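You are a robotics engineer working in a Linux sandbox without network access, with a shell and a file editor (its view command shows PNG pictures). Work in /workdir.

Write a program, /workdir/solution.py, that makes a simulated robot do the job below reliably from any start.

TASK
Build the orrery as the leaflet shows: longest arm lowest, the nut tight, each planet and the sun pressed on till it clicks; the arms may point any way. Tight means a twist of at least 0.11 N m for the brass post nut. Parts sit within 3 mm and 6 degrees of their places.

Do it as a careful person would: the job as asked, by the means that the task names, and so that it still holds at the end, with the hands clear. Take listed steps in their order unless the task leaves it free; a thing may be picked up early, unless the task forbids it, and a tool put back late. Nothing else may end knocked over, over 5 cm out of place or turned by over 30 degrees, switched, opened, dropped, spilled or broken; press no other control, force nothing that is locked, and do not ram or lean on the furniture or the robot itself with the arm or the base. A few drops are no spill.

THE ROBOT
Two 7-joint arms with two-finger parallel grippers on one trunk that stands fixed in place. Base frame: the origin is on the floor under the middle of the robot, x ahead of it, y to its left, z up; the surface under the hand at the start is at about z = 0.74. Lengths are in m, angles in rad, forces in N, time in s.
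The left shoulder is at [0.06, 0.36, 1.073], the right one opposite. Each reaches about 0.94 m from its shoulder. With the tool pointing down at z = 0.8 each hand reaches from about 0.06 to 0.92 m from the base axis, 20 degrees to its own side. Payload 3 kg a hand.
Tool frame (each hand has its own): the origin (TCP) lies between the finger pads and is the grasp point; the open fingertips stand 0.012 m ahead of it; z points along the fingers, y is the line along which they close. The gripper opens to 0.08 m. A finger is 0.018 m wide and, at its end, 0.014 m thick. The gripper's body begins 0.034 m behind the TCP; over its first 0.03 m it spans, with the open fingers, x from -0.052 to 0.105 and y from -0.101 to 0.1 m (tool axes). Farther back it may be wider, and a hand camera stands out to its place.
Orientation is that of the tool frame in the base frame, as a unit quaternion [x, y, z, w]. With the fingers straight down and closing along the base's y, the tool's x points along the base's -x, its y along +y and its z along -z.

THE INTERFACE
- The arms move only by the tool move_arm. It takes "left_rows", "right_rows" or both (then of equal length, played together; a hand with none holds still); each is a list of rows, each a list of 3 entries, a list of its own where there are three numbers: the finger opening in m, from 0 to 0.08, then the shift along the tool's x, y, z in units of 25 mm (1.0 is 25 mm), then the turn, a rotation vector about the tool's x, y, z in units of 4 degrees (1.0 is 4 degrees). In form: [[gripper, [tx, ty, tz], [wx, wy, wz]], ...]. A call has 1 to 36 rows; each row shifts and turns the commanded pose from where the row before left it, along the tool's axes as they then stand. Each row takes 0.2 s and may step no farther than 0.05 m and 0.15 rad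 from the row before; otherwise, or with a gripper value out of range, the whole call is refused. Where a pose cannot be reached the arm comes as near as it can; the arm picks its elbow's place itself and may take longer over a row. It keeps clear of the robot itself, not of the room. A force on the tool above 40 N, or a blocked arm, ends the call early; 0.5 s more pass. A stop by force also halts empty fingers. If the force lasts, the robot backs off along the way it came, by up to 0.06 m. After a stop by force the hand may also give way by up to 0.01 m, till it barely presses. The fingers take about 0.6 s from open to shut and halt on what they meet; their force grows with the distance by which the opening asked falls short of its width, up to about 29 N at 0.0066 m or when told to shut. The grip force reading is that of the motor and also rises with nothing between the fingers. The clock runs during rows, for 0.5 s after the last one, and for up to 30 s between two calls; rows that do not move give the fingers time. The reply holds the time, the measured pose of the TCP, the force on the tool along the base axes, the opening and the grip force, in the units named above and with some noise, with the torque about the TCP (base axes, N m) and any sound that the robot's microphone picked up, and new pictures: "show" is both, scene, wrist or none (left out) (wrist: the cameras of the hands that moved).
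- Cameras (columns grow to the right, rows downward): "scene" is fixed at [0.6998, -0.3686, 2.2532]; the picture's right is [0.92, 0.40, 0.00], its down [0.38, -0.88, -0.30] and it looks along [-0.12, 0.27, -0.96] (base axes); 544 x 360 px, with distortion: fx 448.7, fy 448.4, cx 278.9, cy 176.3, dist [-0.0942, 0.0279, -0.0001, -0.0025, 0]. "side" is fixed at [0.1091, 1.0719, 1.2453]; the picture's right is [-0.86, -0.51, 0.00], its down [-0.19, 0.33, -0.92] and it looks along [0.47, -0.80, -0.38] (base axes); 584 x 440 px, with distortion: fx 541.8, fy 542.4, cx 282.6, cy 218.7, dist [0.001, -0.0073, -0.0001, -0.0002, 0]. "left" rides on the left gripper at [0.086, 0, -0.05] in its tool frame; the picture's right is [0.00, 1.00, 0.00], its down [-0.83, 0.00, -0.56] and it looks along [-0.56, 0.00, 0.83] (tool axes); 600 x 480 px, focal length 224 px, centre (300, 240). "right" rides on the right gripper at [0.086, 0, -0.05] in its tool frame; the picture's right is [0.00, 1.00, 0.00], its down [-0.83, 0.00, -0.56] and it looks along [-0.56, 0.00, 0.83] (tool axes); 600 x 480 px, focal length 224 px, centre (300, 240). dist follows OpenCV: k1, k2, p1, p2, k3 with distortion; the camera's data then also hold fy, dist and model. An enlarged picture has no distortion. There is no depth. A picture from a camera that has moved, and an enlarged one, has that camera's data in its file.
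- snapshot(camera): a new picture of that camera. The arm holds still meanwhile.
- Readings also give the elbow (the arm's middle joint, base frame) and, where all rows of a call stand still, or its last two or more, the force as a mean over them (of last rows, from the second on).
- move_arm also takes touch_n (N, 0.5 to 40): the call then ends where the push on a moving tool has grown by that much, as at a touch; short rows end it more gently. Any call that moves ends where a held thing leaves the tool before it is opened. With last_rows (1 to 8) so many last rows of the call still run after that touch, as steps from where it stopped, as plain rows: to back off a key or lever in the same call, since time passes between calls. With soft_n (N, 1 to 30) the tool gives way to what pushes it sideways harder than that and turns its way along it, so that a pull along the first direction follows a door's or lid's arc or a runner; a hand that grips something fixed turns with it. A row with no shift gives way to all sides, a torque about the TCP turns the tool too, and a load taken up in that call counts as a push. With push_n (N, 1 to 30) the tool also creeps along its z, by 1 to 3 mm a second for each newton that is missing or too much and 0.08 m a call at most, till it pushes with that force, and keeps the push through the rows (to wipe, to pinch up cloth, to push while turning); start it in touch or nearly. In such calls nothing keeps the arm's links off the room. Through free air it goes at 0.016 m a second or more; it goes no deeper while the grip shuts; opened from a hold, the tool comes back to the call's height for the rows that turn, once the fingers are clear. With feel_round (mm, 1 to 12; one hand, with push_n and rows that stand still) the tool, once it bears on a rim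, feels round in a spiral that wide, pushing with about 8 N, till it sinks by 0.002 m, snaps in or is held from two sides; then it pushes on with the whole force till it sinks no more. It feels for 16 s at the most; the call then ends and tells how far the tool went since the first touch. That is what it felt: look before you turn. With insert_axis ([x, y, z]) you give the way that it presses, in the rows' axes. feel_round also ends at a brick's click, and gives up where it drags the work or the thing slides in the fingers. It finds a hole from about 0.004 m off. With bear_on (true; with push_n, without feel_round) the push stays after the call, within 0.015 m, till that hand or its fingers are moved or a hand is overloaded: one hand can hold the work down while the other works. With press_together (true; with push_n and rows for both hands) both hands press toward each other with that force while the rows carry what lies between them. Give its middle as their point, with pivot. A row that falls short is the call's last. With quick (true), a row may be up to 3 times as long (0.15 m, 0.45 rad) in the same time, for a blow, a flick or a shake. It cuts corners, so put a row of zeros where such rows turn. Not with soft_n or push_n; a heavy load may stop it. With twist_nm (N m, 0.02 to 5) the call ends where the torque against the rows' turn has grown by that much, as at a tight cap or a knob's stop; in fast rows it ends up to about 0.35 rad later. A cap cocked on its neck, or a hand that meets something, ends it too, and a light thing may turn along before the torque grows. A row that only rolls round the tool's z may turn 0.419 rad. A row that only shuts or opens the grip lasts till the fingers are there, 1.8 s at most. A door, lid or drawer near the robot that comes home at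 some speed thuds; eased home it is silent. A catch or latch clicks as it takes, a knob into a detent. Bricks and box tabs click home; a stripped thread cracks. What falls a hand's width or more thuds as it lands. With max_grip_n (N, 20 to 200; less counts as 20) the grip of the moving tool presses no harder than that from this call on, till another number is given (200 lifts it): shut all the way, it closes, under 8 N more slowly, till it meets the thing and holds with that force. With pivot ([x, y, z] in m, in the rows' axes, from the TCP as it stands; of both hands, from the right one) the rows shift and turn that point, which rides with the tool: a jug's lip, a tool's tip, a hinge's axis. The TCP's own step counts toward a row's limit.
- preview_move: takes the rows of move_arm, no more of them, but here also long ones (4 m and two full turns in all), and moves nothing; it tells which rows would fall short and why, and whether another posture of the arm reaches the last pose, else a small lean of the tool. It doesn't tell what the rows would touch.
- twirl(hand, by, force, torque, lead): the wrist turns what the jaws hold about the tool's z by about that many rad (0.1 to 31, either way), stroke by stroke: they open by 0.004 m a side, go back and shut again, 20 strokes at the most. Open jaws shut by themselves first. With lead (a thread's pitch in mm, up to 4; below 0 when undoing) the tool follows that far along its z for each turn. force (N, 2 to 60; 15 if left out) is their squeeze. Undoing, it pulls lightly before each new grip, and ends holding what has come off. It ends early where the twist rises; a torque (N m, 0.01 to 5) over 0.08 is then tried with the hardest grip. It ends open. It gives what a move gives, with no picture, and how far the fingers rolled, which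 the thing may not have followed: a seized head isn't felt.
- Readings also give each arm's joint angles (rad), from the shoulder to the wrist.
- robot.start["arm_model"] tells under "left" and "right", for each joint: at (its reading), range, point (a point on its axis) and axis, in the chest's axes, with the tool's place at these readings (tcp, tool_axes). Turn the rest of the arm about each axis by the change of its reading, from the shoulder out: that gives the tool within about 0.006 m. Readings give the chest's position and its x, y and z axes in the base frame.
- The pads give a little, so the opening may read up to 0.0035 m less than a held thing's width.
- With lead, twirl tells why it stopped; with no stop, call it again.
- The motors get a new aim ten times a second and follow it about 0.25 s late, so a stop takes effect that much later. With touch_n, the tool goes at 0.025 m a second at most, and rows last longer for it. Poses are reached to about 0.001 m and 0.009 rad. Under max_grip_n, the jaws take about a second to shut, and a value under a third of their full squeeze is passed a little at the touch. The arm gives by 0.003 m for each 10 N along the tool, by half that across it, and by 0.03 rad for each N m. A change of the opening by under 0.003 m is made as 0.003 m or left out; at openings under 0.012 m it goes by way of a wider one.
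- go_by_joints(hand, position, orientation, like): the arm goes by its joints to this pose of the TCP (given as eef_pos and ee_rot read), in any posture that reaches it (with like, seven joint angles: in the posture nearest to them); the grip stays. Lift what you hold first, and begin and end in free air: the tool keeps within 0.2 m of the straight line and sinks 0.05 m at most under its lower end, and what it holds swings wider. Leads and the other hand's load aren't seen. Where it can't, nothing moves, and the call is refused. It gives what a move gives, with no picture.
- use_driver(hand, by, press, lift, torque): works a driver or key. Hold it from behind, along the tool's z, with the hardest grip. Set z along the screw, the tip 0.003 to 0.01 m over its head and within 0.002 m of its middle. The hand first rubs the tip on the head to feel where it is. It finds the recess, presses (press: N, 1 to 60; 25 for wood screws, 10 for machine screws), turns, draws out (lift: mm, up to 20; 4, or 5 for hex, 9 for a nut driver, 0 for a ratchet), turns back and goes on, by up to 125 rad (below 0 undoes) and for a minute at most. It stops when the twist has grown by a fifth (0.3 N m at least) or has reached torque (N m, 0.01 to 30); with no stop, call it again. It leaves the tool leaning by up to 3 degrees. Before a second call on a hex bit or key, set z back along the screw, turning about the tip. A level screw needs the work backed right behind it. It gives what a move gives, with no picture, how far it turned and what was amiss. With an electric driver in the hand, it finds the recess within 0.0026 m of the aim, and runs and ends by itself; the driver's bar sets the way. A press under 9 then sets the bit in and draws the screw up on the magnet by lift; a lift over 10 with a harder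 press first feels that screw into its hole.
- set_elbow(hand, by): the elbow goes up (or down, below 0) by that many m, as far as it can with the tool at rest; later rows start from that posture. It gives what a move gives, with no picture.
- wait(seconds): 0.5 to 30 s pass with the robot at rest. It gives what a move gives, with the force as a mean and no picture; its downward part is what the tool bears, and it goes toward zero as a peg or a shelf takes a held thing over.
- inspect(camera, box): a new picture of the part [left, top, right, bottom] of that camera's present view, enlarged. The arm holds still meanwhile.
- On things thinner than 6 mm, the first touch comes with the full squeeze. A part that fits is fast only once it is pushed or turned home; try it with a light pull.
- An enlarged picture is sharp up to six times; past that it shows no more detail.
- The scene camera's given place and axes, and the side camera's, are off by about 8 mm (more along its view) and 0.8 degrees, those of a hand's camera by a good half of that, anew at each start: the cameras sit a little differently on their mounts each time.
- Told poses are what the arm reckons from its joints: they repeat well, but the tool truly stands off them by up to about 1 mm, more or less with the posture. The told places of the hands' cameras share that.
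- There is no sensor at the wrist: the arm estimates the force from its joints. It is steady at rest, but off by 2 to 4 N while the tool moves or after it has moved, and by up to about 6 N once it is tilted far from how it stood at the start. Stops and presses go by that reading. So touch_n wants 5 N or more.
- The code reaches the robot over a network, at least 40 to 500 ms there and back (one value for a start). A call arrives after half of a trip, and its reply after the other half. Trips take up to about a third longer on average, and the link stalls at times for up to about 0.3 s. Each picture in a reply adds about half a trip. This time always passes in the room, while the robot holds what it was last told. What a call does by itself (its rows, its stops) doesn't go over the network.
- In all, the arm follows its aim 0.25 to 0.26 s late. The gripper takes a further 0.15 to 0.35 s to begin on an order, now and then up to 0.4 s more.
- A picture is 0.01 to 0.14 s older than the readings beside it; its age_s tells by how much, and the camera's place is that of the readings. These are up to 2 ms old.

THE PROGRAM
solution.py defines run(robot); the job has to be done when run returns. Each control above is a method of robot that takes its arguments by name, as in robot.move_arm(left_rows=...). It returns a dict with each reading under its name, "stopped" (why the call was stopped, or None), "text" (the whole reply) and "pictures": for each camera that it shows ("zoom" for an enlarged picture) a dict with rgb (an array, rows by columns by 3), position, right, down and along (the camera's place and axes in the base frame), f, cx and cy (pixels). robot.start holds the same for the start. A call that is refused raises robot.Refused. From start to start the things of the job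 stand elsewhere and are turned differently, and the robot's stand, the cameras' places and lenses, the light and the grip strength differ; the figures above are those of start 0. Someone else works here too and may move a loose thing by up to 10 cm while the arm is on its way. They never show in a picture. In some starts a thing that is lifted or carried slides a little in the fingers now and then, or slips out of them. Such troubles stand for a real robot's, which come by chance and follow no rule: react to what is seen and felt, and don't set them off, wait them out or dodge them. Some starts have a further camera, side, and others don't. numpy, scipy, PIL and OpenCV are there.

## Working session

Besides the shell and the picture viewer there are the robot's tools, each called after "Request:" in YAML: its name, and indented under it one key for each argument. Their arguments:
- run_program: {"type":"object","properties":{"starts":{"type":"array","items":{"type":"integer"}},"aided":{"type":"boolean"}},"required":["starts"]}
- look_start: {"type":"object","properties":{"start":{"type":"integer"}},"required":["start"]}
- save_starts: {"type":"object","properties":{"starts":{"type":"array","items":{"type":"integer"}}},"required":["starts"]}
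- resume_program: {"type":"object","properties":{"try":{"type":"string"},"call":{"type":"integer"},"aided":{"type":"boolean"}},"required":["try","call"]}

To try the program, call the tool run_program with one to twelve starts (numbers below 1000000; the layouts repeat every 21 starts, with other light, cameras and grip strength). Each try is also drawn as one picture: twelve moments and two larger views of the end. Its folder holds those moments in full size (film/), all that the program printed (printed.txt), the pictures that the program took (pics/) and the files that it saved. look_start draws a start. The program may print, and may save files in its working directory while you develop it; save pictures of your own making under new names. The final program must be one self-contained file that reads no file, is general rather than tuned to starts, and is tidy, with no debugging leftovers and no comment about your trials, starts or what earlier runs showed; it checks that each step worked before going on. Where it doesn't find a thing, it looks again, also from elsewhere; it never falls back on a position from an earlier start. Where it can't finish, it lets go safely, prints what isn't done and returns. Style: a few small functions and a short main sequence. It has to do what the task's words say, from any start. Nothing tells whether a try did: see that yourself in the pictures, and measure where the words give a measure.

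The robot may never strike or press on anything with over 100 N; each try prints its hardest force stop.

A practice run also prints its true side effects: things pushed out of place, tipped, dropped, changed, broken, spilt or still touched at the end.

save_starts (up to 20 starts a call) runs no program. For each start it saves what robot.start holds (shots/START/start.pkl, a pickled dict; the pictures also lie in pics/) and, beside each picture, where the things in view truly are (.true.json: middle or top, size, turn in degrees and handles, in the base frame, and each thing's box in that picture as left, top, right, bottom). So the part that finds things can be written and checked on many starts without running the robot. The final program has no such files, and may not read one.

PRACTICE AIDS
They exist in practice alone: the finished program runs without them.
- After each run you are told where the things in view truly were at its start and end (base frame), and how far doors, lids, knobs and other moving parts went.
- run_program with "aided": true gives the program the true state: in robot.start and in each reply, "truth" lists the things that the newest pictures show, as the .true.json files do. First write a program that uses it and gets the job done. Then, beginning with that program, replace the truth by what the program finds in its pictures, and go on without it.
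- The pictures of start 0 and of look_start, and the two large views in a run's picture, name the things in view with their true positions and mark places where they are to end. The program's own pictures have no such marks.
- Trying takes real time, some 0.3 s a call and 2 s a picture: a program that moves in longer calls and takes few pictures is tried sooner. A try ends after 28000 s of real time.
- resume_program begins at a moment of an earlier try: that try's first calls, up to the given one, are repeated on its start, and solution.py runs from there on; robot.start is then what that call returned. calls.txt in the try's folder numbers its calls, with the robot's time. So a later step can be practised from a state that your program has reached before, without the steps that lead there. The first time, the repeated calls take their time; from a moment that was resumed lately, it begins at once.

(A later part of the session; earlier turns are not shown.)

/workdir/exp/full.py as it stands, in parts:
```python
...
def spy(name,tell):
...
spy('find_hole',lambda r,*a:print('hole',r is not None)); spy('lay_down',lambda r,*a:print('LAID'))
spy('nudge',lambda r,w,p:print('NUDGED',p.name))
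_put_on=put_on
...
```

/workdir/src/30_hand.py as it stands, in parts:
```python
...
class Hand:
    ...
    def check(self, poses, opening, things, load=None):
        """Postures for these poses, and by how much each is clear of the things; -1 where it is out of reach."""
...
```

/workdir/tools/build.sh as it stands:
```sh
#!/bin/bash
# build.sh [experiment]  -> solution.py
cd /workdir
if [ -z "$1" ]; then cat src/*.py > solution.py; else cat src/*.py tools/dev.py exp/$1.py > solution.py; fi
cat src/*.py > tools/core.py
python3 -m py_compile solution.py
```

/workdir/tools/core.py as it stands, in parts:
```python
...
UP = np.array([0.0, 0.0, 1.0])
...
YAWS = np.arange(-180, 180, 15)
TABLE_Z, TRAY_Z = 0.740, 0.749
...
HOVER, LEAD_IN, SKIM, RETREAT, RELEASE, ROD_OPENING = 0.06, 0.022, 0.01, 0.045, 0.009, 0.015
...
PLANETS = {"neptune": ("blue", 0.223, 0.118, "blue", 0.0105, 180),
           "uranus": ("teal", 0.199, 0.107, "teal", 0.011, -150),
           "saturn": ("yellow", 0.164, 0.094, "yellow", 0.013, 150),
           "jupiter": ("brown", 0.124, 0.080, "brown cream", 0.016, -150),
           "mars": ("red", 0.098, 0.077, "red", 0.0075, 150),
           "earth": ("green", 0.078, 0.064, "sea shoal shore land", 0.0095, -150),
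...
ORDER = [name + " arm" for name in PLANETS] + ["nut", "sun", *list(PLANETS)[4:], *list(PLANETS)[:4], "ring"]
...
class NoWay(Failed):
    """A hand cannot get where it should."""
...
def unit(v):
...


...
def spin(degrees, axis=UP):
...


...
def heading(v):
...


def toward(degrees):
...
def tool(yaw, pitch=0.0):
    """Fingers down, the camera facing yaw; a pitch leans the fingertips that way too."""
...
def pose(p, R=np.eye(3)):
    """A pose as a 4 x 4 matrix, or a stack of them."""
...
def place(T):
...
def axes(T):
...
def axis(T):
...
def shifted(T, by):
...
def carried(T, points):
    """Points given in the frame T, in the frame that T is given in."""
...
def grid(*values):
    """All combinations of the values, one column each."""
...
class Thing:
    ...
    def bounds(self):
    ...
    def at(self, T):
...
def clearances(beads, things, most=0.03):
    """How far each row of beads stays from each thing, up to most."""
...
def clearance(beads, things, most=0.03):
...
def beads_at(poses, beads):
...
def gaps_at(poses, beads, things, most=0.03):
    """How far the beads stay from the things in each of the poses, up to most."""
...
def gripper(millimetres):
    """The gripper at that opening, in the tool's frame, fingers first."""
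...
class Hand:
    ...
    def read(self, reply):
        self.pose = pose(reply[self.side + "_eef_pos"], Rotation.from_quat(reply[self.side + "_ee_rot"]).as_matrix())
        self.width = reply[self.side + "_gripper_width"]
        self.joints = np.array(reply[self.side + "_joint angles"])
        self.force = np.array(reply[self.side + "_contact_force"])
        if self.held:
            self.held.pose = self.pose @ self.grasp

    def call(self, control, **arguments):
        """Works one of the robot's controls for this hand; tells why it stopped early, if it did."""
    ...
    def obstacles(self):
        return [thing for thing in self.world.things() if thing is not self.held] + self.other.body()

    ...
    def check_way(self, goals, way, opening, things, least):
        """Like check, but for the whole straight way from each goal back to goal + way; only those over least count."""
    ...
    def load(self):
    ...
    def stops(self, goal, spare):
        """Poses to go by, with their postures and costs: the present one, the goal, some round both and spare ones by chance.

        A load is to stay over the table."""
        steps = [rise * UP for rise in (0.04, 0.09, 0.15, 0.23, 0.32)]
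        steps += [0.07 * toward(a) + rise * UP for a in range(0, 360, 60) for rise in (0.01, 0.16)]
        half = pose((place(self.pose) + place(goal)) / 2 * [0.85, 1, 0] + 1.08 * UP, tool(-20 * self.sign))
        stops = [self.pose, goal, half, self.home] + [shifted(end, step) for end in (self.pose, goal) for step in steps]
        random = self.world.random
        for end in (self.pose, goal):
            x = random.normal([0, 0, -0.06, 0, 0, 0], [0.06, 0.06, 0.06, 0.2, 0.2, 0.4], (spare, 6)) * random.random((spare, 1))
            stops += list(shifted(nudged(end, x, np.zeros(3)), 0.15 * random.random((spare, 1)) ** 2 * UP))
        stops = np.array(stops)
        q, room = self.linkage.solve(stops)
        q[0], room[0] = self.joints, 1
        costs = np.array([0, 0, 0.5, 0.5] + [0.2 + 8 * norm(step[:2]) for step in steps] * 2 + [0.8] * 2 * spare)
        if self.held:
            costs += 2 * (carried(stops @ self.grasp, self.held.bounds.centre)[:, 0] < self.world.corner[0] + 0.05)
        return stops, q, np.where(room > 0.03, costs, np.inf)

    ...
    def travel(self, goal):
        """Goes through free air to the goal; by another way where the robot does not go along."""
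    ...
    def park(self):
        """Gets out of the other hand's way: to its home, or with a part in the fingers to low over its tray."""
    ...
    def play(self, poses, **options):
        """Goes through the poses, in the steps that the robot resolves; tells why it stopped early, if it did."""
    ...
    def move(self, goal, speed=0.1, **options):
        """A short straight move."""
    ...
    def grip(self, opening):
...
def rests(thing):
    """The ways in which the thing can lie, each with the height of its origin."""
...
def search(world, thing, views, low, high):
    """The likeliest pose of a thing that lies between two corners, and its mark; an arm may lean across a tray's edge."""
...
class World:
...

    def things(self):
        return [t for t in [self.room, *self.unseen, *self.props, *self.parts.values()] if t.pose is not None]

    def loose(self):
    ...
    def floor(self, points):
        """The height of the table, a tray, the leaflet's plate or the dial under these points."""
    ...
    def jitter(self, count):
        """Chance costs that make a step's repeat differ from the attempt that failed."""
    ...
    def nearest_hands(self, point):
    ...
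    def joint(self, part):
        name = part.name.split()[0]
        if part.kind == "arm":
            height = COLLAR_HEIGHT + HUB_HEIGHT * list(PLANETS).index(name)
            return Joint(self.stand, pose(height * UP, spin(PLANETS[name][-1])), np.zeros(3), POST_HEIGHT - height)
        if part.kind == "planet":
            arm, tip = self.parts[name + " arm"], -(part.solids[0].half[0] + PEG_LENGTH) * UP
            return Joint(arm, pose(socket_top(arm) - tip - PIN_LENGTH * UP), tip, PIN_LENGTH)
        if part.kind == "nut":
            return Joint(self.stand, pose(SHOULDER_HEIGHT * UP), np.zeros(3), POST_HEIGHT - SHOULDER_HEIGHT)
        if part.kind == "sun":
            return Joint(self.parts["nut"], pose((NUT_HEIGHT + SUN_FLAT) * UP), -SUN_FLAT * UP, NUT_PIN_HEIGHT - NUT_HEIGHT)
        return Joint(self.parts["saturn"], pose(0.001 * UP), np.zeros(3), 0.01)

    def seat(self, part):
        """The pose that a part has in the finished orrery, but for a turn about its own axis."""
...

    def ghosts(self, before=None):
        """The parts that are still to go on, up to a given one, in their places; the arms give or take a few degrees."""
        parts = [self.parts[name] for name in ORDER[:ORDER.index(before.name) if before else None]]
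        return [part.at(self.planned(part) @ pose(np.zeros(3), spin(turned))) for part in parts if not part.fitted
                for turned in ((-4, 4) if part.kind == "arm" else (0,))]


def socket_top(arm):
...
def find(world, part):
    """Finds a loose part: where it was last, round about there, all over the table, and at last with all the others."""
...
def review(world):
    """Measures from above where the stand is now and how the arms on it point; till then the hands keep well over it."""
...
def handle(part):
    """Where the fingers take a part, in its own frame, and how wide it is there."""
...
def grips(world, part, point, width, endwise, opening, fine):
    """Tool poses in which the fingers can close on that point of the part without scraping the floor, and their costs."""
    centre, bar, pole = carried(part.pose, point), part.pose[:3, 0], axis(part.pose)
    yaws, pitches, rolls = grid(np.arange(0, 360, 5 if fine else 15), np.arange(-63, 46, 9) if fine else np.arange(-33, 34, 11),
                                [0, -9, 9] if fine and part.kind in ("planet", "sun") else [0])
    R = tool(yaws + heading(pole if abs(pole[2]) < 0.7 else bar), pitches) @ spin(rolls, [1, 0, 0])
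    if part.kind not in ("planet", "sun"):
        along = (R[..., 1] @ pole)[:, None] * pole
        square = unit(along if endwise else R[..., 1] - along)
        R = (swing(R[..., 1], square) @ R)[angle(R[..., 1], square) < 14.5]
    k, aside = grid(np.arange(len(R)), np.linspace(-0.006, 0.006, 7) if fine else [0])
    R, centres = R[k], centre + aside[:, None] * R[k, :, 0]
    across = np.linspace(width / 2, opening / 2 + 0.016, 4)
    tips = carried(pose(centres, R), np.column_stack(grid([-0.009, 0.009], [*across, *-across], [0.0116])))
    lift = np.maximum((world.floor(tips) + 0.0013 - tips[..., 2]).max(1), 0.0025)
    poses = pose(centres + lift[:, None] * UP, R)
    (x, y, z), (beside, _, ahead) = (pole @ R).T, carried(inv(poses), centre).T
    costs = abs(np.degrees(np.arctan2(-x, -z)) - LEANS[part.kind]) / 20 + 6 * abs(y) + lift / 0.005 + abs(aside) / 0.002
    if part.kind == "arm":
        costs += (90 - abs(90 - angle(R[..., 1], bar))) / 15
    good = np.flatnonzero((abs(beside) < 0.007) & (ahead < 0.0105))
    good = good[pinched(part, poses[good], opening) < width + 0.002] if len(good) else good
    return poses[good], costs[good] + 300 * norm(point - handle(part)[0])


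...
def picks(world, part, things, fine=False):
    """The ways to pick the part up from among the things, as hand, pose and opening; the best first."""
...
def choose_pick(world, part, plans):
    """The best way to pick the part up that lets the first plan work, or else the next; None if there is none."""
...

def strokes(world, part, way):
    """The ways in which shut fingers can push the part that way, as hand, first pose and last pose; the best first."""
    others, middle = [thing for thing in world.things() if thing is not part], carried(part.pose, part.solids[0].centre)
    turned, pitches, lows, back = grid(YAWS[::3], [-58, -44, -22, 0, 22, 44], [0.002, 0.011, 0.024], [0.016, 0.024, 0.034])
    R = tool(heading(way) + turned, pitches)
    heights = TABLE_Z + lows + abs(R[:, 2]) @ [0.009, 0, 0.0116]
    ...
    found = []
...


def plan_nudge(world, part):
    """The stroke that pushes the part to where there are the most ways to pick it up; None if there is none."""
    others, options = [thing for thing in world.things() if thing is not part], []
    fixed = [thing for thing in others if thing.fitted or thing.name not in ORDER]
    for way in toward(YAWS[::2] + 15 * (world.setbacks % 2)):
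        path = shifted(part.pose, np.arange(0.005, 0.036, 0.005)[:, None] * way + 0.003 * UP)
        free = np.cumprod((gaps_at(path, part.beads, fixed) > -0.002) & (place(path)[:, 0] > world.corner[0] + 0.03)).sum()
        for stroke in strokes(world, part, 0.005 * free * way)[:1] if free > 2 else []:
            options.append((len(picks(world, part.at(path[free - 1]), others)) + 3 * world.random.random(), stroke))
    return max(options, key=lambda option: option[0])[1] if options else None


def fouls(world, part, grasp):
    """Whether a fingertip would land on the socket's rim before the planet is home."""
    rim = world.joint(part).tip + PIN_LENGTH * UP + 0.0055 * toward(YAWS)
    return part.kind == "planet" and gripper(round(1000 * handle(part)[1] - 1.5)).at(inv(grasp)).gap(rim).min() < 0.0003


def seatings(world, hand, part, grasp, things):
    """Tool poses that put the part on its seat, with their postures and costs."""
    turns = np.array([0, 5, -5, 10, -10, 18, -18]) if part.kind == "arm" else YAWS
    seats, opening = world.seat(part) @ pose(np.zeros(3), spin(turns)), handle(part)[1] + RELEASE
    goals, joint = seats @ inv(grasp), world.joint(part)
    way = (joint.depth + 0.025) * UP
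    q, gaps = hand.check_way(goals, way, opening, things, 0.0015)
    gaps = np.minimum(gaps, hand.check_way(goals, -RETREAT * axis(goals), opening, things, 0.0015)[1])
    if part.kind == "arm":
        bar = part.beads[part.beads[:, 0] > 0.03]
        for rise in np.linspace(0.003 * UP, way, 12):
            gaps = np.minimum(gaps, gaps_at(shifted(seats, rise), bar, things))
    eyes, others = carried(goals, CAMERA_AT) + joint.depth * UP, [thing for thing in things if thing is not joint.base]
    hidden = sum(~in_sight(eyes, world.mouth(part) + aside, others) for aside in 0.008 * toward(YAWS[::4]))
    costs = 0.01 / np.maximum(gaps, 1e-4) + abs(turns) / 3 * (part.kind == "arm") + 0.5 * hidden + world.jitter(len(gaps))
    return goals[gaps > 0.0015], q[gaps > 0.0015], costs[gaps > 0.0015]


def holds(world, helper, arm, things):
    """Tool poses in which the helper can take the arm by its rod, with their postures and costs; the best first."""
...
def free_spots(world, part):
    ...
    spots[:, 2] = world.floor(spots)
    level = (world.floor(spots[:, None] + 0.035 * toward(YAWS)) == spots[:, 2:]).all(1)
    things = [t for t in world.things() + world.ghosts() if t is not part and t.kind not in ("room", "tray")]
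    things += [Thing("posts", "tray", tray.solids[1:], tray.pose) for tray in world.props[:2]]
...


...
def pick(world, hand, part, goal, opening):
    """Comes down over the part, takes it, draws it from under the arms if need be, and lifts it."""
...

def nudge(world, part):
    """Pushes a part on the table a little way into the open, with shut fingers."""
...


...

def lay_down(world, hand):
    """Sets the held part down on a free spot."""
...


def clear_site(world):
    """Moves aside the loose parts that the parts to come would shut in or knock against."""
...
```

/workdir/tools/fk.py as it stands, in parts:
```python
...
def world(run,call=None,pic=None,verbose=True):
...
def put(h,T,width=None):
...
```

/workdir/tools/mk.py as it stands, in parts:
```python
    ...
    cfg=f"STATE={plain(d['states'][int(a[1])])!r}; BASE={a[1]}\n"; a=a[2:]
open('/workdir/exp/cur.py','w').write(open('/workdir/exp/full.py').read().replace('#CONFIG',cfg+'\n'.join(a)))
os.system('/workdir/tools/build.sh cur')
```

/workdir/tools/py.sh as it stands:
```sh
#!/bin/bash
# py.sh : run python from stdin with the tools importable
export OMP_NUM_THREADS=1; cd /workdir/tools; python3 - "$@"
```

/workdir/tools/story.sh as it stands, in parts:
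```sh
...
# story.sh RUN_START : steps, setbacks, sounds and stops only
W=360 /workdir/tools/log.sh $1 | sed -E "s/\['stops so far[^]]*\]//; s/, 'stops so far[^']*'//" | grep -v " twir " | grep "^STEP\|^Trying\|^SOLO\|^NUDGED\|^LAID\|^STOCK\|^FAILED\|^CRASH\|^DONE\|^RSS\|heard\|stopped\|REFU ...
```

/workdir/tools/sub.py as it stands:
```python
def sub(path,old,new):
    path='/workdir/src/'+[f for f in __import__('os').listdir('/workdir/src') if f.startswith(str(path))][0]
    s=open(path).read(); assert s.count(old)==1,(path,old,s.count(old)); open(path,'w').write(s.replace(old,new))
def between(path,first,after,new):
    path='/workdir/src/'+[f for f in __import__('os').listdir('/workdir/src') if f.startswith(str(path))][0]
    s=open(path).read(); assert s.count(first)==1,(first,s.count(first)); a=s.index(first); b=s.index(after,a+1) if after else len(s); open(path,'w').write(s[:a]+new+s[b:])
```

```bash
cd /workdir && tools/py.sh <<'E'
from sub import *
sub(60,"(ahead < 0.0105))","(ahead < (0.012 if part.kind == \"ring\" else 0.0105)))")
sub(50,'''    def ghosts(self, before=None):''','''    def under_arms(self, points):
        """Whether the points lie in the part of the table over which most arms are to stand."""
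        way = (points - place(self.stand.pose))[..., :2]
        return (norm(way, axis=-1) < 0.27) & (way[..., 0] < 0.04 - 0.6 * abs(way[..., 1]))

    def round_post(self, degrees):
        """The shifts of a pose that swivel it round the post."""
        return self.stand.pose @ pose(np.zeros(3), spin(degrees)) @ inv(self.stand.pose)

    def riders(self, arm):
        """An arm on the post with all that swivels along: the arms above it and their planets."""
        names = list(PLANETS)[ORDER.index(arm.name):]
        return [part for part in self.parts.values() if part.fitted and part.name.split()[0] in names]

    def swivel(self, arm, degrees):
        for part in self.riders(arm):
            part.pose = self.round_post(degrees) @ part.pose

    def ghosts(self, before=None):''')
between(60,'def plan_nudge','def fouls','''def plan_nudge(world, part):
    """The stroke that pushes the part farthest into the open, with the most ways to pick it up; None if there is none."""
    others, options = [thing for thing in world.things() if thing is not part], []
    fixed, radii = [thing for thing in others if thing.fitted or thing.name not in ORDER], np.array([0.015, 0.03, 0.06, 0.1])
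    for way in toward(YAWS[::2] + 15 * (world.setbacks % 2)):
        path = shifted(part.pose, np.arange(0.005, 0.036, 0.005)[:, None] * way + 0.003 * UP)
        free = np.cumprod((gaps_at(path, part.beads, fixed) > -0.002) & (place(path)[:, 0] > world.corner[0] + 0.03)).sum()
        for stroke in strokes(world, part, 0.005 * free * way)[:1] if free > 2 else []:
            funnel = np.column_stack([place(path[free - 1]) + radii[:, None] * UP, radii])[:, None]
            room = 10 * (clearance(funnel, others, 0.0) / radii).sum() + min(len(picks(world, part.at(path[free - 1]), others)), 30)
            options.append((room + (1 + world.setbacks) * world.random.random(), stroke))
    return max(options, key=lambda option: option[0])[1] if options else None


def plan_swivel(world, arm, by):
    """The hand and the arc on which its shut fingers push an arm round the post by so many degrees; None if there is none."""
    moving, top, options = world.riders(arm), carried(arm.pose, socket_top(arm)), []
    pushed, fixed = [p for p in moving if p.name in arm.name], [thing for thing in world.things() if thing not in moving]
    sweep, loose = world.round_post(np.linspace(0, by, 60)), [t for t in fixed if not t.fitted and t is not world.stand]
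    if min(gaps_at(sweep @ part.pose, part.beads, loose).min() for part in moving) < 0.002:
        return None
    backs = -np.sign(by) * np.degrees(np.arange(0, 0.06, 0.001) / socket_top(arm)[0])
    for turned, pitch in product((0, 90, 180, -90), (0, 20, -20, 40, -40)):
        middle = pose(top + 0.004 * UP, tool(heading(arm.pose[:3, 0]) + turned, pitch))
        gaps = gaps_at(world.round_post(backs) @ middle, gripper(0).beads, pushed)
        touch, start = backs[(gaps > 0).argmax()], backs[(gaps > 0.008).argmax()]
        arc, rest = world.round_post(np.linspace(start, by + touch, 30)) @ middle, [p for p in moving if p not in pushed]
        beside = gaps_at(world.round_post(touch)[None] @ middle, gripper(0).beads, rest)[0]
        for hand in world.hands if beside > 0.002 else []:
            q, gaps = hand.check_way(arc[::-4], HOVER * UP, 0, fixed + hand.other.parked, 0.002)
            gap = min(gaps.min(), beside, hand.check_way(arc[:1], HOVER * UP, 0, world.things(), 0.002)[1][0])
            if gap > 0.002 and abs(np.diff(q, axis=0)).max() < 0.8:
                options.append((0.01 / gap + abs(pitch) / 40 + 0.5 * (turned % 180 > 0) + world.jitter(1)[0], hand, arc))
    return min(options, key=lambda option: option[0])[1:] if options else None


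''')
sub(60,'''    level = (world.floor(spots[:, None] + 0.035 * toward(YAWS)) == spots[:, 2:]).all(1)
''','''    level = (world.floor(spots[:, None] + 0.035 * toward(YAWS)) == spots[:, 2:]).all(1) & ~world.under_arms(spots)
''')
between(70,'def nudge(world','def lay_down','''def poise(hand, start):
    """Comes down to the start of a stroke with shut fingers; tells whether it got there."""
    hand.other.park()
    hand.grip(0)
    hand.travel(shifted(start, HOVER * UP))
    return not hand.move(start, touch_n=9)


def nudge(world, part):
    """Pushes a part on the table a little way into the open."""
    plan = place(part.pose)[2] < TABLE_Z + 0.04 and plan_nudge(world, part)
    if not plan:
        raise NoWay(f"no hand gets at the {part.name}")
    hand, start, end = plan
    if poise(hand, start):
        hand.move(end, 0.015, touch_n=9)
        hand.move(start, 0.04)
    hand.move(shifted(start, HOVER * UP))
    part.pose = shifted(part.pose, 0.015 * unit(place(end) - place(start)))


def swivel(world, arm, by):
    """Pushes an arm round the post by so many degrees, and those above it go along; tells whether there was a way to."""
    plan = plan_swivel(world, arm, by)
    if plan:
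        hand, arc = plan
        if poise(hand, arc[0]):
            hand.play(arc[1:], touch_n=9)
            hand.move(world.round_post(-np.sign(by) * np.degrees(0.006 / socket_top(arm)[0])) @ hand.aim, 0.02)
            world.swivel(arm, by)
        hand.move(shifted(hand.aim, HOVER * UP), 0.05)
        review(world)
    return bool(plan)


def uncover(world, part):
    """Swivels the arms off a part that lies under them, no farther than the hand needs; tells whether it did."""
    lowest, under = world.parts[ORDER[0]], world.under_arms(place(part.pose))
    for fine, by in product((False, True), (25, -25, 45, -45, 65, -65, 90, -90)) if lowest.fitted and under else []:
        world.swivel(lowest, by)
        free = picks(world, part, world.things(), fine)
        world.swivel(lowest, -by)
        if len(free) > 2 and swivel(world, lowest, by):
            return True
    return False


def align(world):
    """Swivels back the arms that have turned away from where both hands get at them."""
    for arm in (world.parts[name] for name in ORDER[:len(PLANETS)] if world.parts[name].fitted):
        off = heading((inv(arm.pose) @ world.seat(arm))[:3, 0])
        if abs(off) > (20 if world.setbacks < 2 else 8):
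            swivel(world, arm, off)


def fetch(world, part, plans):
    """Finds the part and picks it up so that one of the plans works; gives the hand."""
    for _ in range(4):
        find(world, part)
        choice = choose_pick(world, part, plans)
        if choice:
            pick(world, choice[0], part, *choice[1:])
            return choice[0]
        if not uncover(world, part):
            nudge(world, part)
    raise NoWay(f"no hand can pick up the {part.name}")


''')
sub(90,'''                if part.kind == "arm":
                    clear_site(world)
''','''                if part.kind == "arm":
                    clear_site(world)
                if part.pose is None or not world.under_arms(place(part.pose)):
                    align(world)
''')
sub(30,'''        if self.held:
            costs += 2 * (carried(stops @ self.grasp, self.held.bounds.centre)[:, 0] < self.world.corner[0] + 0.05)
''','''        if self.held:
            x, _, z = carried(stops @ self.grasp, self.held.bounds.centre).T
            costs += 2 * (x < self.world.corner[0] + 0.05) + 6 * np.maximum(z - max(z[:2]), 0)
''')
sub(30,"A load is to stay over the table.","A load is to stay low over the table.")
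E
cat >> exp/full.py <<'E'
E
python3 - <<'E'
s=open('/workdir/exp/full.py').read()
if 'SWIVEL' not in s:
    s=s.replace("spy('nudge',","spy('swivel',lambda r,w,a,by:print('SWIVELLED',a.name,round(by),r))\nspy('nudge',")
    open('/workdir/exp/full.py','w').write(s)
s=open('/workdir/tools/story.sh').read()
if 'SWIVEL' not in s: open('/workdir/tools/story.sh','w').write(s.replace('\\|^NUDGED','\\|^NUDGED\\|^SWIVELLED'))
E
tools/build.sh >/dev/null
cat > /tmp/unc.py <<'E'
import sys; sys.path.insert(0,'/workdir/tools')
from dead import *
import core
core.review=lambda w:None
def attempt(w,part):
    t=time.time(); n0=w.robot.n; h0=heading(w.parts[ORDER[0]].pose[:3,0])
    try:
        ok=uncover(w,part); by=round(heading(w.parts[ORDER[0]].pose[:3,0])-h0)%360
        ch=ok and choose_pick(w,part,[plan_rest]); msg=f'{ok} by {by} pick {bool(ch)}'
        if ch:
            h,T,op=ch; h.other.park(); h.grip(op); h.travel(shifted(T,HOVER*UP)); put(h,T,handle(part)[1]); h.held,h.grasp=part,inv(T)@part.pose; put(h,shifted(T,HOVER*UP)); lay_down(w,h); align(w)
            msg+=f' laid {np.round(place(part.pose)[:2],2)} '+str([round(heading(w.parts[n].pose[:3,0])) for n in ORDER[:8]])
    except Failed as e: msg='FAIL '+str(e)
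    return msg+f' {w.robot.n-n0}c {time.time()-t:.0f}s'
if sys.argv[1]=='a':
    for run,name in (('64_48','uranus'),('64_64','earth')):
        w=world(run,verbose=False); part=w.parts[name]; print(run,np.round(place(part.pose)-place(w.stand.pose),3),attempt(w,part),flush=True)
    w=world('64_50',verbose=False); part=w.parts['uranus']; print('50',len(picks(w,part,w.things())),len(picks(w,part,w.things(),True)))
    w=world('64_50',pic=336,verbose=False); part=w.parts['uranus']; print('50',len(picks(w,part,w.things())),len(picks(w,part,w.things(),True)))
else:
    for T,col in pickle.load(open('/tmp/dead64_64.pkl','rb')):
        w=world('64_64',778,verbose=False); part=w.parts['earth']; part.pose=T
        if col==(0,0,255) and w.under_arms(place(T)): d=place(T)-place(w.stand.pose); print(round(norm(d[:2]),3),round(heading(d)),attempt(w,part),flush=True)
E
(timeout 560 python3 /tmp/unc.py a > /tmp/f1.txt 2>&1 & timeout 560 python3 /tmp/unc.py b > /tmp/f2.txt 2>&1; wait); cat /tmp/f1.txt /tmp/f2.txt
```

```text
64_48 [-0.079  0.052  0.011] True by 65 pick True laid [0.51 0.36] [180, -145, 142, -161, 142, -164, -17, 144] 25c 13s
64_64 [-0.11   0.1    0.009] True by 25 pick True laid [ 0.61 -0.12] [180, -152, 147, -153, 147, -161, -4, 147] 33c 15s
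50 0 0
50 0 4
0.086 -136 False by 0 pick False 0c 1s
0.086 167 False by 0 pick False 0c 3s
0.135 -147 True by 335 pick True laid [ 0.61 -0.12] [-180, -152, 147, -153, 147, -161, -3, 147] 28c 12s
0.126 124 True by 45 pick True laid [ 0.61 -0.15] [180, -152, 147, -153, 147, -161, -4, 147] 26c 18s
0.102 -142 True by 335 pick True laid [ 0.61 -0.12] [-180, -152, 147, -153, 147, -161, -3, 147] 29c 12s
0.15 -177 True by 315 pick True laid [ 0.61 -0.12] [-180, -152, 147, -153, 147, -161, -3, 147] 24c 12s
0.164 137 True by 25 pick True laid [ 0.61 -0.12] [180, -152, 147, -153, 147, -161, -4, 147] 27c 13s
0.042 133 False by 0 pick False 0c 25s
0.027 -161 False by 0 pick False 0c 26s
0.085 -104 False by 0 pick False 0c 2s
0.094 144 True by 45 pick True laid [ 0.61 -0.15] [180, -152, 147, -153, 147, -161, -4, 147] 30c 19s
0.193 175 True by 25 pick True laid [ 0.61 -0.12] [180, -152, 147, -153, 147, -161, -4, 147] 30c 20s
0.122 -155 True by 315 pick True laid [ 0.61 -0.12] [-180, -152, 147, -153, 147, -161, -3, 147] 24c 11s
0.085 -168 False by 0 pick False 0c 9s
0.085 -146 False by 0 pick False 0c 4s
0.073 -153 True by 335 pick True laid [ 0.61 -0.12] [-180, -152, 147, -153, 147, -161, -3, 147] 26c 25s
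0.152 175 True by 45 pick True laid [ 0.61 -0.15] [180, -152, 147, -153, 147, -161, -4, 147] 31c 23s
0.166 -159 True by 335 pick True laid [ 0.61 -0.12] [-180, -152, 147, -153, 147, -161, -3, 147] 27c 12s
0.148 -155 True by 335 pick True laid [ 0.61 -0.12] [-180, -152, 147, -153, 147, -161, -3, 147] 29c 11s
0.105 -176 False by 0 pick False 0c 30s
0.037 162 False by 0 pick False 0c 31s
0.156 -124 False by 0 pick False 0c 18s
```

```bash
cd /workdir && tools/py.sh <<'E'
from sub import *
between(70,'def uncover','def align','''def uncover(world, part):
    """Swivels the fan of arms off a part that lies under it or close by; tells whether it did."""
    lowest = world.parts[ORDER[0]]
    way = carried(inv(lowest.pose), place(part.pose))
    if not lowest.fitted or norm(way[:2]) > 0.27:
        return False
    side, apart = np.copysign(1, way[1]), abs(heading(way))
    turns = [side * (apart - wanted) for wanted in (80, 65, 50) if wanted > apart + 12]
    return any(swivel(world, lowest, by) for by in turns + [side * (apart + 60)] * (apart < 40))


''')
sub(50,'''    def swivel(self, arm, degrees):
        for part in self.riders(arm):
            part.pose = self.round_post(degrees) @ part.pose

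''','')
sub(70,'''            world.swivel(arm, by)
''','''            for part in world.riders(arm):
                part.pose = world.round_post(by) @ part.pose
''')
E
tools/build.sh >/dev/null; cat > /tmp/unc.py <<'E'
import sys; sys.path.insert(0,'/workdir/tools')
from dead import *
import core
core.review=lambda w:None
rng=np.random.default_rng(0)
def settle(w,part):
    R0,h=rests(part)[0]; p=place(part.pose)*[1,1,0]; others=[t for t in w.things() if t is not part]
    for _ in range(50):
        T=pose(p+(w.floor(p[None])[0]+h)*UP,spin(rng.normal(0,40))@axes(part.pose))
        if gaps_at(shifted(T,.0006*UP)[None],part.beads,others)[0]>-.001: part.pose=T; return
def attempt(w,part):
    t=time.time(); msg=''
    try:
        for k in range(6):
            w.setbacks=k//2
            ch=k and choose_pick(w,part,[plan_rest])
            if ch: break
            h0=heading(w.parts[ORDER[0]].pose[:3,0])
            if uncover(w,part): msg+=f"S{round(heading(w.parts[ORDER[0]].pose[:3,0])-h0+180)%360-180} "
            else: p=place(part.pose); nudge(w,part); part.pose=shifted(part.pose,1.2*(place(part.pose)-p)); settle(w,part); msg+=f'N{heading(place(part.pose)-p):.0f} '
        if ch:
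            h,T,op=ch; h.other.park(); h.grip(op); h.travel(shifted(T,HOVER*UP)); put(h,T,handle(part)[1]); h.held,h.grasp=part,inv(T)@part.pose; put(h,shifted(T,HOVER*UP)); lay_down(w,h); w.setbacks=0; align(w)
            msg+=f'OK back {round(heading(w.parts[ORDER[0]].pose[:3,0]))}'
    except Failed as e: msg+='FAIL '+str(e)
    return msg+f' {time.time()-t:.0f}s'
P=[T for T,col in pickle.load(open('/tmp/dead64_64.pkl','rb')) if col==(0,0,255)]
for i,T in list(enumerate(P))[int(sys.argv[1])::2]:
    w=world('64_64',778,verbose=False); part=w.parts['earth']; part.pose=T; d=place(T)-place(w.stand.pose); L=carried(inv(w.props[2].pose),place(T))
    if L[0]<0.0 and (len(sys.argv)<3 or str(i) in sys.argv[2:]): print(i,np.round(place(T)[:2],2),round(norm(d[:2]),3),round(heading(d)),attempt(w,part),flush=True)
E
(timeout 570 python3 /tmp/unc.py 0 > /tmp/f1.txt 2>&1 & timeout 570 python3 /tmp/unc.py 1 > /tmp/f2.txt 2>&1; wait); cat /tmp/f1.txt /tmp/f2.txt
```

```text
Traceback (most recent call last):
  File "/tmp/unc.py", line 29, in <module>
    if L[0]<0.0 and (len(sys.argv)<3 or str(i) in sys.argv[2:]): print(i,np.round(place(T)[:2],2),round(norm(d[:2]),3),round(heading(d)),attempt(w,part),flush=True)
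                                                                                                                                         ~~~~~~~^^^^^^^^
  File "/tmp/unc.py", line 19, in attempt
    if uncover(w,part): msg+=f"S{round(heading(w.parts[ORDER[0]].pose[:3,0])-h0+180)%360-180} "
       ~~~~~~~^^^^^^^^
  File "/workdir/tools/core.py", line 1765, in uncover
    return any(swivel(world, lowest, by) for by in turns + [side * (apart + 60)] * (apart < 40))
                                                           ~~~~~~~~~~~~~~~~~~~~~~^~~~~~~~~~~~~~
TypeError: can't multiply sequence by non-int of type 'numpy.bool'
Traceback (most recent call last):
  File "/tmp/unc.py", line 29, in <module>
    if L[0]<0.0 and (len(sys.argv)<3 or str(i) in sys.argv[2:]): print(i,np.round(place(T)[:2],2),round(norm(d[:2]),3),round(heading(d)),attempt(w,part),flush=True)
                                                                                                                                         ~~~~~~~^^^^^^^^
  File "/tmp/unc.py", line 19, in attempt
    if uncover(w,part): msg+=f"S{round(heading(w.parts[ORDER[0]].pose[:3,0])-h0+180)%360-180} "
       ~~~~~~~^^^^^^^^
  File "/workdir/tools/core.py", line 1765, in uncover
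    return any(swivel(world, lowest, by) for by in turns + [side * (apart + 60)] * (apart < 40))
                                                           ~~~~~~~~~~~~~~~~~~~~~~^~~~~~~~~~~~~~
TypeError: can't multiply sequence by non-int of type 'numpy.bool'
```

```bash
cd /workdir && tools/py.sh <<'E'
from sub import *
between(70,'    side, apart = np.copysign','def align','''    side, apart = np.copysign(1, way[1]), abs(heading(way))
    turns = [side * (apart - wanted) for wanted in (80, 65, 50, -60) if 12 < abs(wanted - apart) < 100 and apart < abs(wanted)]
    return any(swivel(world, lowest, by) for by in turns)


''')
E
tools/build.sh >/dev/null; (timeout 570 python3 /tmp/unc.py 0 > /tmp/f1.txt 2>&1 & timeout 570 python3 /tmp/unc.py 1 > /tmp/f2.txt 2>&1; wait); cat /tmp/f1.txt /tmp/f2.txt
```

```text
2 [0.52 0.13] 0.086 167 S55 FAIL no hand gets at the earth 44s
4 [0.53 0.22] 0.126 124 S28 OK back 180 15s
6 [0.52 0.05] 0.102 -142 S-40 OK back -180 13s
8 [0.45 0.11] 0.15 -177 S-44 OK back -180 15s
10 [0.57 0.15] 0.042 133 S37 N-150 S18 FAIL the left hand finds no clear way to [ 0.64  -0.184  0.825] 153s
12 [0.58 0.03] 0.085 -104 FAIL no hand gets at the earth 43s
14 [0.41 0.13] 0.193 175 S48 OK back 180 23s
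16 [ 0.4  -0.52] 0.67 -107 FAIL no hand gets at the earth 0s
18 [0.78 0.26] 0.228 39 N-90 FAIL no hand gets at the earth 46s
20 [0.53 0.07] 0.085 -146 S-44 FAIL no hand gets at the earth 37s
24 [0.67 0.73] 0.622 83 FAIL no hand gets at the earth 19s
28 [0.45 0.13] 0.152 175 S48 OK back 180 17s
36 [0.5  0.11] 0.105 -176 S-43 N-60 OK back -180 88s
40 [0.78 0.09] 0.178 -8 FAIL no hand gets at the earth 18s
1 [0.54 0.05] 0.086 -136 S-34 FAIL no hand gets at the earth 46s
3 [0.49 0.04] 0.135 -147 S-44 OK back -180 13s
9 [0.48 0.23] 0.164 137 S41 OK back 180 15s
11 [0.58 0.11] 0.027 -161 S-44 FAIL no hand gets at the earth 52s
13 [0.53 0.17] 0.094 144 S48 OK back 180 18s
15 [0.49 0.06] 0.122 -155 S-37 OK back -180 16s
17 [ 0.78 -0.04] 0.232 -41 N90 OK back 177 24s
19 [0.52 0.1 ] 0.085 -168 S-51 FAIL no hand gets at the earth 38s
23 [0.54 0.08] 0.073 -153 S-51 OK back -180 16s
25 [0.77 0.5 ] 0.418 66 N0 OK back 177 38s
27 [0.68 0.11] 0.074 -4 FAIL no hand gets at the earth 47s
29 [0.73 0.3 ] 0.227 55 N180 OK back 177 34s
33 [0.45 0.05] 0.166 -159 S-41 OK back -180 16s
35 [0.47 0.05] 0.148 -155 S-37 OK back -180 17s
37 [0.57 0.13] 0.037 162 FAIL no hand gets at the earth 24s
39 [ 0.52 -0.01] 0.156 -124 S-22 N60 OK back -180 77s
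41 [ 0.71 -0.07] 0.214 -59 N90 OK back 177 41s
```

```bash
cd /workdir && tools/py.sh <<'E'
from sub import *
between(60,'def strokes','def plan_nudge','''def plan_stroke(world, part, way):
    """The hand and the first and last pose of the best stroke with which shut fingers push the part that way; else None."""
    others, middle, radius = world.things(part), carried(part.pose, part.solids[0].centre), part.solids[0].half[0]
    turned, pitches, lows, aside, back = grid(YAWS[::3], [-58, -44, -22, 0, 22, 44], [0.002, 0.011], [0, -0.006, 0.006], [0.019, 0.032])
    R = tool(heading(way) + turned, pitches)
    heights = world.floor(middle[None]) + lows + abs(R[:, 2]) @ [0.009, 0, 0.0116]
    middles = pose(middle * [1, 1, 0] + heights[:, None] * UP + aside[:, None] * np.cross(UP, unit(way)), R)
    starts, ends = shifted(middles, -(radius + back)[:, None] * unit(way)), shifted(middles, way - (radius + 0.012) * unit(way))
    costs = 100 * lows + 80 * abs(aside) + 20 * back + abs(pitches) / 40 + turned % 90 / 45 + world.jitter(len(R))
    costs[gaps_at(middles, gripper(0).beads, [part]) > -0.002] = np.inf
    for T in (starts, ends):
        costs += 0.002 / np.maximum(gaps_at(T, gripper(0).beads, others + [part] * (T is starts)) - 0.001, 1e-9)
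    for k, hand in product(np.array_split(np.argsort(costs)[:min((costs < 100).sum(), 90)], 3), world.nearest_hands(middle)):
        if len(k):
            gaps = np.minimum(hand.check_way(starts[k], HOVER * UP, 0, world.things() + hand.other.parked, 0.001)[1],
                              hand.check_way(ends[k], place(starts[k]) - place(ends[k]), 0, others, 0.001)[1])
            for best in k[gaps > 0.001]:
                return hand, starts[best], ends[best]
    return None


''')
between(60,'def plan_nudge','def plan_swivel','''def plan_nudge(world, part):
    """The stroke that pushes the part farthest into the open, with the most ways to pick it up; None if there is none."""
    others, options = world.things(part), []
    fixed, radii = [thing for thing in others if thing.fitted or thing.name not in ORDER], np.array([0.015, 0.03, 0.06, 0.1])
    for way in toward(YAWS):
        path = shifted(part.pose, np.arange(0.005, 0.046, 0.005)[:, None] * way + 0.003 * UP)
        free = np.cumprod((gaps_at(path, part.beads, fixed) > -0.002) & (place(path)[:, 0] > world.corner[0] + 0.03)).sum()
        stroke = free > 2 and plan_stroke(world, part, 0.005 * free * way)
        if stroke:
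            funnel = np.column_stack([place(path[free - 1]) + radii[:, None] * UP, radii])[:, None]
            room = 10 * (clearance(funnel, others, 0.0) / radii).sum() + min(len(picks(world, part.at(path[free - 1]), others)), 30)
            options.append((room + (1 + world.setbacks) * world.random.random(), stroke))
    return max(options, key=lambda option: option[0])[1] if options else None


''')
sub(50,'''    def things(self):
        return [t for t in [self.room, *self.unseen, *self.props, *self.parts.values()] if t.pose is not None]
''','''    def things(self, *but):
        return [t for t in [self.room, *self.unseen, *self.props, *self.parts.values()] if t.pose is not None and t not in but]
''')
import re
for f in ('30_hand','60_planning','70_steps'):
    p=f'/workdir/src/{f}.py'; s=open(p).read(); n=s.count('[thing for thing in world.things() if thing is not part]')
    s=s.replace('[thing for thing in world.things() if thing is not part]','world.things(part)').replace('[thing for thing in self.world.things() if thing is not self.held]','self.world.things(self.held)').replace('[thing for thing in world.things() if thing not in moving]','world.things(*moving)')
    open(p,'w').write(s); print(f,n)
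E
tools/build.sh >/dev/null; (timeout 570 python3 /tmp/unc.py 0 2 12 18 20 40 36 > /tmp/f1.txt 2>&1 & timeout 570 python3 /tmp/unc.py 1 1 11 19 27 37 25 > /tmp/f2.txt 2>&1; wait); cat /tmp/f1.txt /tmp/f2.txt
```

```text
30_hand 0
60_planning 4
70_steps 0
2 [0.52 0.13] 0.086 167 S55 FAIL no hand gets at the earth 54s
12 [0.58 0.03] 0.085 -104 N-15 OK back 177 57s
18 [0.78 0.26] 0.228 39 N-90 FAIL no hand gets at the earth 49s
20 [0.53 0.07] 0.085 -146 S-44 N-60 OK back -180 59s
36 [0.5  0.11] 0.105 -176 S-43 N-60 OK back -180 100s
40 [0.78 0.09] 0.178 -8 FAIL no hand gets at the earth 26s
1 [0.54 0.05] 0.086 -136 S-34 N-45 N180 OK back -180 116s
11 [0.58 0.11] 0.027 -161 S-44 FAIL no hand gets at the earth 76s
19 [0.52 0.1 ] 0.085 -168 S-51 N120 OK back -180 56s
25 [0.77 0.5 ] 0.418 66 N-30 OK back 177 41s
27 [0.68 0.11] 0.074 -4 N-45 OK back 177 69s
37 [0.57 0.13] 0.037 162 FAIL no hand gets at the earth 13s
```

```bash
cd /workdir && grep -n "def obstacles" -A2 src/30_hand.py; tools/py.sh <<'E'
from dead import *
P=[T for T,col in pickle.load(open('/tmp/dead64_64.pkl','rb')) if col==(0,0,255)]
for i,by in ((2,55),(40,0)):
    w=world('64_64',778,verbose=False); part=w.parts['earth']; part.pose=P[i]; low=w.parts[ORDER[0]]
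    for p in w.riders(low): p.pose=w.round_post(by)@p.pose
    print(i,np.round(place(part.pose),3),'peg heading',round(heading(-axis(part.pose))),'leaflet',np.round(carried(inv(w.props[2].pose),place(part.pose)),3))
    others=w.things(part); fixed=[t for t in others if t.fitted or t.name not in ORDER]
    for a in YAWS:
        way=toward(a); path=shifted(part.pose,np.arange(0.005,0.046,0.005)[:,None]*way+0.003*UP); free=np.cumprod((gaps_at(path,part.beads,fixed)>-0.002)).sum()
        if free>2 and abs((a-(heading(place(part.pose)-place(w.stand.pose)))+90)%180-90)>55:
            middle=place(part.pose); r=part.solids[0].half[0]; best=[]
            for turned,pitch,aside in product((0,90,180,270),(-44,-22,0,22,44),(0,-.006,.006)):
                R=tool(a+turned,pitch); M=pose(middle*[1,1,0]+(TABLE_Z+.002+abs(R[2])@[.009,0,.0116])*UP+aside*np.cross(UP,way),R); S=shifted(M,-(r+.019)*way)
                g=clearances(beads_at(np.array([S,M,shifted(M,.025*way)]),gripper(0).beads),others).min(1); gp=gaps_at(S[None],gripper(0).beads,[part])[0]
                ik=max(h.check(np.array([S,shifted(S,HOVER*UP)]),0,others)[1].min() for h in w.hands)
                best.append((round(1000*min(g.min(),gp),1),others[g.argmin()].name,round(1000*gp),turned,pitch,aside,round(1000*ik,1)))
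            print(' ',a,free,sorted(best)[::-1][:2])
E
```

```text
103:    def obstacles(self):
104-        return self.world.things(self.held) + self.other.body()
105-
2 [0.519 0.134 0.75 ] peg heading -87 leaflet [-0.268  0.021  0.009]
  -135 9 [(np.float64(-7.5), 'stand', 4, 270, -44, -0.006, np.float64(-7.5)), (np.float64(-7.8), 'mars arm', 2, 90, 0, -0.006, np.float64(-6.3))]
  -120 9 [(np.float64(-6.4), 'saturn arm', 4, 270, -44, -0.006, np.float64(-0.9)), (np.float64(-7.7), 'saturn arm', 2, 270, -22, 0, np.float64(-14.2))]
  -105 9 [(np.float64(-7.5), 'stand', 2, 90, 22, 0.006, np.float64(-6.4)), (np.float64(-8.1), 'venus arm', 2, 270, -22, 0.006, np.float64(-7.1))]
  -90 9 [(np.float64(-6.9), 'uranus arm', 6, 180, -44, -0.006, np.float64(-0.9)), (np.float64(-7.0), 'saturn arm', 3, 270, -22, -0.006, np.float64(-8.0))]
  75 9 [(np.float64(-7.5), 'stand', -1, 270, 22, -0.006, np.float64(-6.8)), (np.float64(-8.1), 'venus arm', -1, 90, -22, -0.006, np.float64(-6.8))]
  90 9 [(np.float64(-7.0), 'saturn arm', 0, 270, 22, 0.006, np.float64(-6.5)), (np.float64(-7.0), 'saturn arm', 0, 90, -22, 0.006, np.float64(-7.4))]
  105 9 [(np.float64(-8.5), 'stand', 5, 180, 22, 0.006, np.float64(-8.5)), (np.float64(-8.5), 'stand', 5, 0, -22, 0.006, np.float64(-8.5))]
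40 [0.779 0.089 0.75 ] peg heading -97 leaflet [-0.008 -0.024  0.009]
  -120 9 [(np.float64(-7.1), 'venus arm', 2, 270, -44, 0, np.float64(-6.4)), (np.float64(-8.1), 'leaflet', 3, 270, -22, -0.006, np.float64(-14.2))]
  -105 9 [(np.float64(-3.8), 'leaflet', 3, 90, 22, -0.006, np.float64(-35.3)), (np.float64(-4.4), 'leaflet', 2, 90, 22, 0, np.float64(-34.4))]
  -90 9 [(np.float64(2.6), 'room', 3, 90, 22, -0.006, np.float64(-72.1)), (np.float64(-1.0), 'leaflet', 2, 90, 22, 0, np.float64(-5.4))]
  -75 3 [(np.float64(-3.8), 'leaflet', 3, 90, 22, -0.006, np.float64(-32.6)), (np.float64(-3.8), 'leaflet', 2, 90, 22, 0, np.float64(-76.3))]
  75 3 [(np.float64(-3.8), 'leaflet', 0, 270, 22, 0.006, np.float64(-32.5)), (np.float64(-3.8), 'leaflet', -1, 270, 22, 0, np.float64(-34.1))]
  90 9 [(np.float64(0.2), 'room', 0, 270, 22, 0.006, np.float64(-18.6)), (np.float64(-1.9), 'leaflet', -2, 270, 22, 0, np.float64(-8.3))]
  105 9 [(np.float64(-3.8), 'leaflet', -1, 270, 22, 0.006, np.float64(-3.8)), (np.float64(-4.4), 'leaflet', 0, 270, 22, 0, np.float64(-4.4))]
```

```bash
cd /workdir && tools/py.sh <<'E'
from sub import *
between(70,'def uncover','def fetch','''def uncover(world, part):
    """Swivels the fan of arms off a part that lies under it or close by, farther after setbacks; tells whether it did."""
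    lowest = world.parts[ORDER[0]]
    way = carried(inv(lowest.pose), place(part.pose))
    side, apart = np.copysign(1, way[1]), abs(heading(way))
    if not lowest.fitted or norm(way[:2]) > 0.27 or apart > 110:
        return False
    wishes = [wish for wish in (80 + 20 * min(world.setbacks // 2, 2), 80, 65, 50, -60) if apart + 12 < abs(wish)]
    return any(swivel(world, lowest, side * (apart - wish)) for wish in dict.fromkeys(wishes))


def align(world):
    """Swivels back the arms that have turned away from where both hands get at them."""
    for arm in (world.parts[name] for name in ORDER[:len(PLANETS)] if world.parts[name].fitted):
        for _ in range(3):
            off = heading((inv(arm.pose) @ world.seat(arm))[:3, 0])
            if abs(off) < (20 if world.setbacks < 2 else 8) or not any(swivel(world, arm, by) for by in (off, off / 2)):
                break


''')
E
tools/build.sh >/dev/null; python3 - <<'E'
import glob,re,numpy as np
for d in sorted(glob.glob('/workdir/runs/06[4]_*')+glob.glob('/workdir/runs/05[456]_*')):
    try: L=open(d+'/printed.txt').readlines()
    except: continue
    last={'L':[],'R':[]}
    for i,l in enumerate(L):
        m=re.match(r"#(\d+) t=(\d+) ([LR]) (\w+).*?\[([^]]*)\] y",l)
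        if m: last[m[3]].append((m[4],int(m[2]),np.array(eval(m[5])))); side=m[3]
        m=re.search(r'the (\w+) has left the fingers',l)
        if m and m[1] in 'sun mars earth venus mercury neptune uranus saturn jupiter nut ring' and len(last[side])>1:
            nxt=next((re.search(r'\[([^]]*)\]',x)[1] for x in L[i:i+400] if x.startswith(f'close {m[1]} True')),None)
            a,b=last[side][-2][2],last[side][-1][2]; e=None if not nxt else np.array([float(x) for x in nxt.split()])
            print(d[14:],m[1],last[side][-1][0],'leg',np.round(b-a,2),'at',np.round(b,2),'rolled',None if e is None else np.round((e-b)[:2],2))
E
```

```text
054_start3 mercury go_b leg [ 0.05 -0.12 -0.01] at [ 0.58 -0.29  0.81] rolled None
055_start12 neptune move leg [-0.    0.    0.06] at [ 0.7  -0.28  0.82] rolled None
055_start13 saturn go_b leg [-0.  0.  0.] at [0.47 0.25 0.85] rolled None
055_start25 mars move leg [ 0.    0.   -0.05] at [ 0.63 -0.22  0.77] rolled None
055_start25 mars move leg [ 0.   -0.   -0.03] at [ 0.63 -0.22  0.8 ] rolled None
056_start18 mars move leg [-0.    0.    0.06] at [ 0.49 -0.15  0.82] rolled [-0.01  0.01]
056_start18 earth go_b leg [-0.19 -0.44  0.05] at [ 0.35 -0.37  1.12] rolled [0.04 0.27]
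056_start18 jupiter go_b leg [-0.02 -0.25  0.13] at [0.52 0.25 0.94] rolled [ 0.14 -0.32]
064_start48 uranus go_b leg [-0.05 -0.05  0.05] at [0.45 0.29 1.02] rolled [-0.03 -0.1 ]
064_start50 uranus go_b leg [-0.03  0.08  0.03] at [ 0.54 -0.16  0.84] rolled [0.27 0.06]
064_start55 earth go_b leg [-0.02 -0.17 -0.01] at [ 0.55 -0.03  0.97] rolled [0.11 0.  ]
064_start65 neptune go_b leg [-0.02 -0.06 -0.16] at [0.32 0.31 0.96] rolled [ 0.4  -0.47]
064_start67 venus go_b leg [-0.    0.08  0.03] at [ 0.68 -0.12  0.86] rolled [ 0.14 -0.16]
064_start67 saturn go_b leg [-0.02  0.1  -0.02] at [ 0.63 -0.18  0.99] rolled None
064_start87 neptune go_b leg [ 0.1   0.19 -0.04] at [0.66 0.03 0.93] rolled [-0.   0.2]
```

```bash
cd /workdir && awk 'length>130{print FILENAME": "FNR": "length}' src/*.py | wc -l; awk 'length>120' src/*.py | wc -l; awk 'length>130{print FILENAME":"FNR": "$0}' src/*.py | cut -c5-; cd tools; (timeout 560 python3 dry.py 64_62 64_65 > /tmp/f1.txt 2>&1 & (timeout 100 python3 dry0.py 64_62 64_70 64_26; timeout 450 python3 dry.py 64_70 64_61) > /tmp/f2.txt 2>&1; wait); cat /tmp/f1.txt /tmp/f2.txt
```

```text
8
73
30_hand.py:164:             gone = norm(carried(poses, CAMERA_AT * [[0], [1]]) - carried(stops[:2], CAMERA_AT * [[0], [1]])[:, None], axis=-1).max(-1)
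45_finding.py:170:     """Works groups of seed poses up by colours, an arm's also by hub and bar alone, then by edges; gives the winner and its mark."""
60_planning.py:103:     turned, pitches, lows, aside, back = grid(YAWS[::3], [-58, -44, -22, 0, 22, 44], [0.002, 0.011], [0, -0.006, 0.006], [0.019, 0.032])
60_planning.py:131:             room = 10 * (clearance(funnel, others, 0.0) / radii).sum() + min(len(picks(world, part.at(path[free - 1]), others)), 30)
60_planning.py:261:     part_low, hand_low = ((beads_at(leans, beads) @ [0, 0, 1, -1]).min(1) for beads in (load, gripper(round(1000 * opening)).beads))
70_steps.py:128:             poses = pose(np.column_stack([world.corner[0] + x, hand.sign * y, TABLE_Z + z]), tool(hand.sign * yaw + turned, pitch + 0 * z))
70_steps.py:176:     base, held = Patch(joint.base, mouth, 0.06, doubt * np.array(spread)), Patch(part, handle(part)[0], spread=[2 * doubt ** 2] * 6)
70_steps.py:319:     (nut.pose,), _ = refine([Patch(nut, NUT_HEIGHT * UP, spread=(2, 2, 0.1, 0.5, 0.5, 0.1))], [hand.look(point, 0.08)], world.covers(nut), 0.003)
64_62 nepA 24c | uraA 25c | satA 17c | jupA 25c | marA 26c | earA 23c | venA 22c | merA 27c | nut 27c | sun 22c | mars:relay | ear 26c | ven 27c | mercury:relay | neptune:relay | ura 27c | sat 30c | jupiter:relay | rin 19c
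64_65 nepA 19c | uraA 24c | satA 24c | jupA 26c | marA 21c | earA 23c | venA 28c | merA 24c | nut 22c | sun 20c | mar 30c | ear 24c | ven 28c | mercury:relay | nep 25c | ura 24c | sat 31c | jup 23c | rin 19c
64_62 ok 12 51; 64_70 ok 12 53; 64_26 ok 12 49; 64_70 nepA 25c | uraA 26c | satA 21c | jupA 26c | marA 24c | earA 28c | venA 21c | merA 24c | nut:relay | sun 22c | mar 29c | earth:relay | ven 27c | mercury:relay | nep 26c | ura 29c | sat 29c | jupiter:relay | rin 21c
64_61 nepA 24c | uraA 26c | satA 23c | jupA 19c | marA 19c | earA 20c | venA 25c | merA 22c | nut 22c | sun 22c | mar 27c | ear 24c | ven 28c | mercury:relay | neptune:relay | uranus:relay | sat 30c | jup 35c | rin 19c
```

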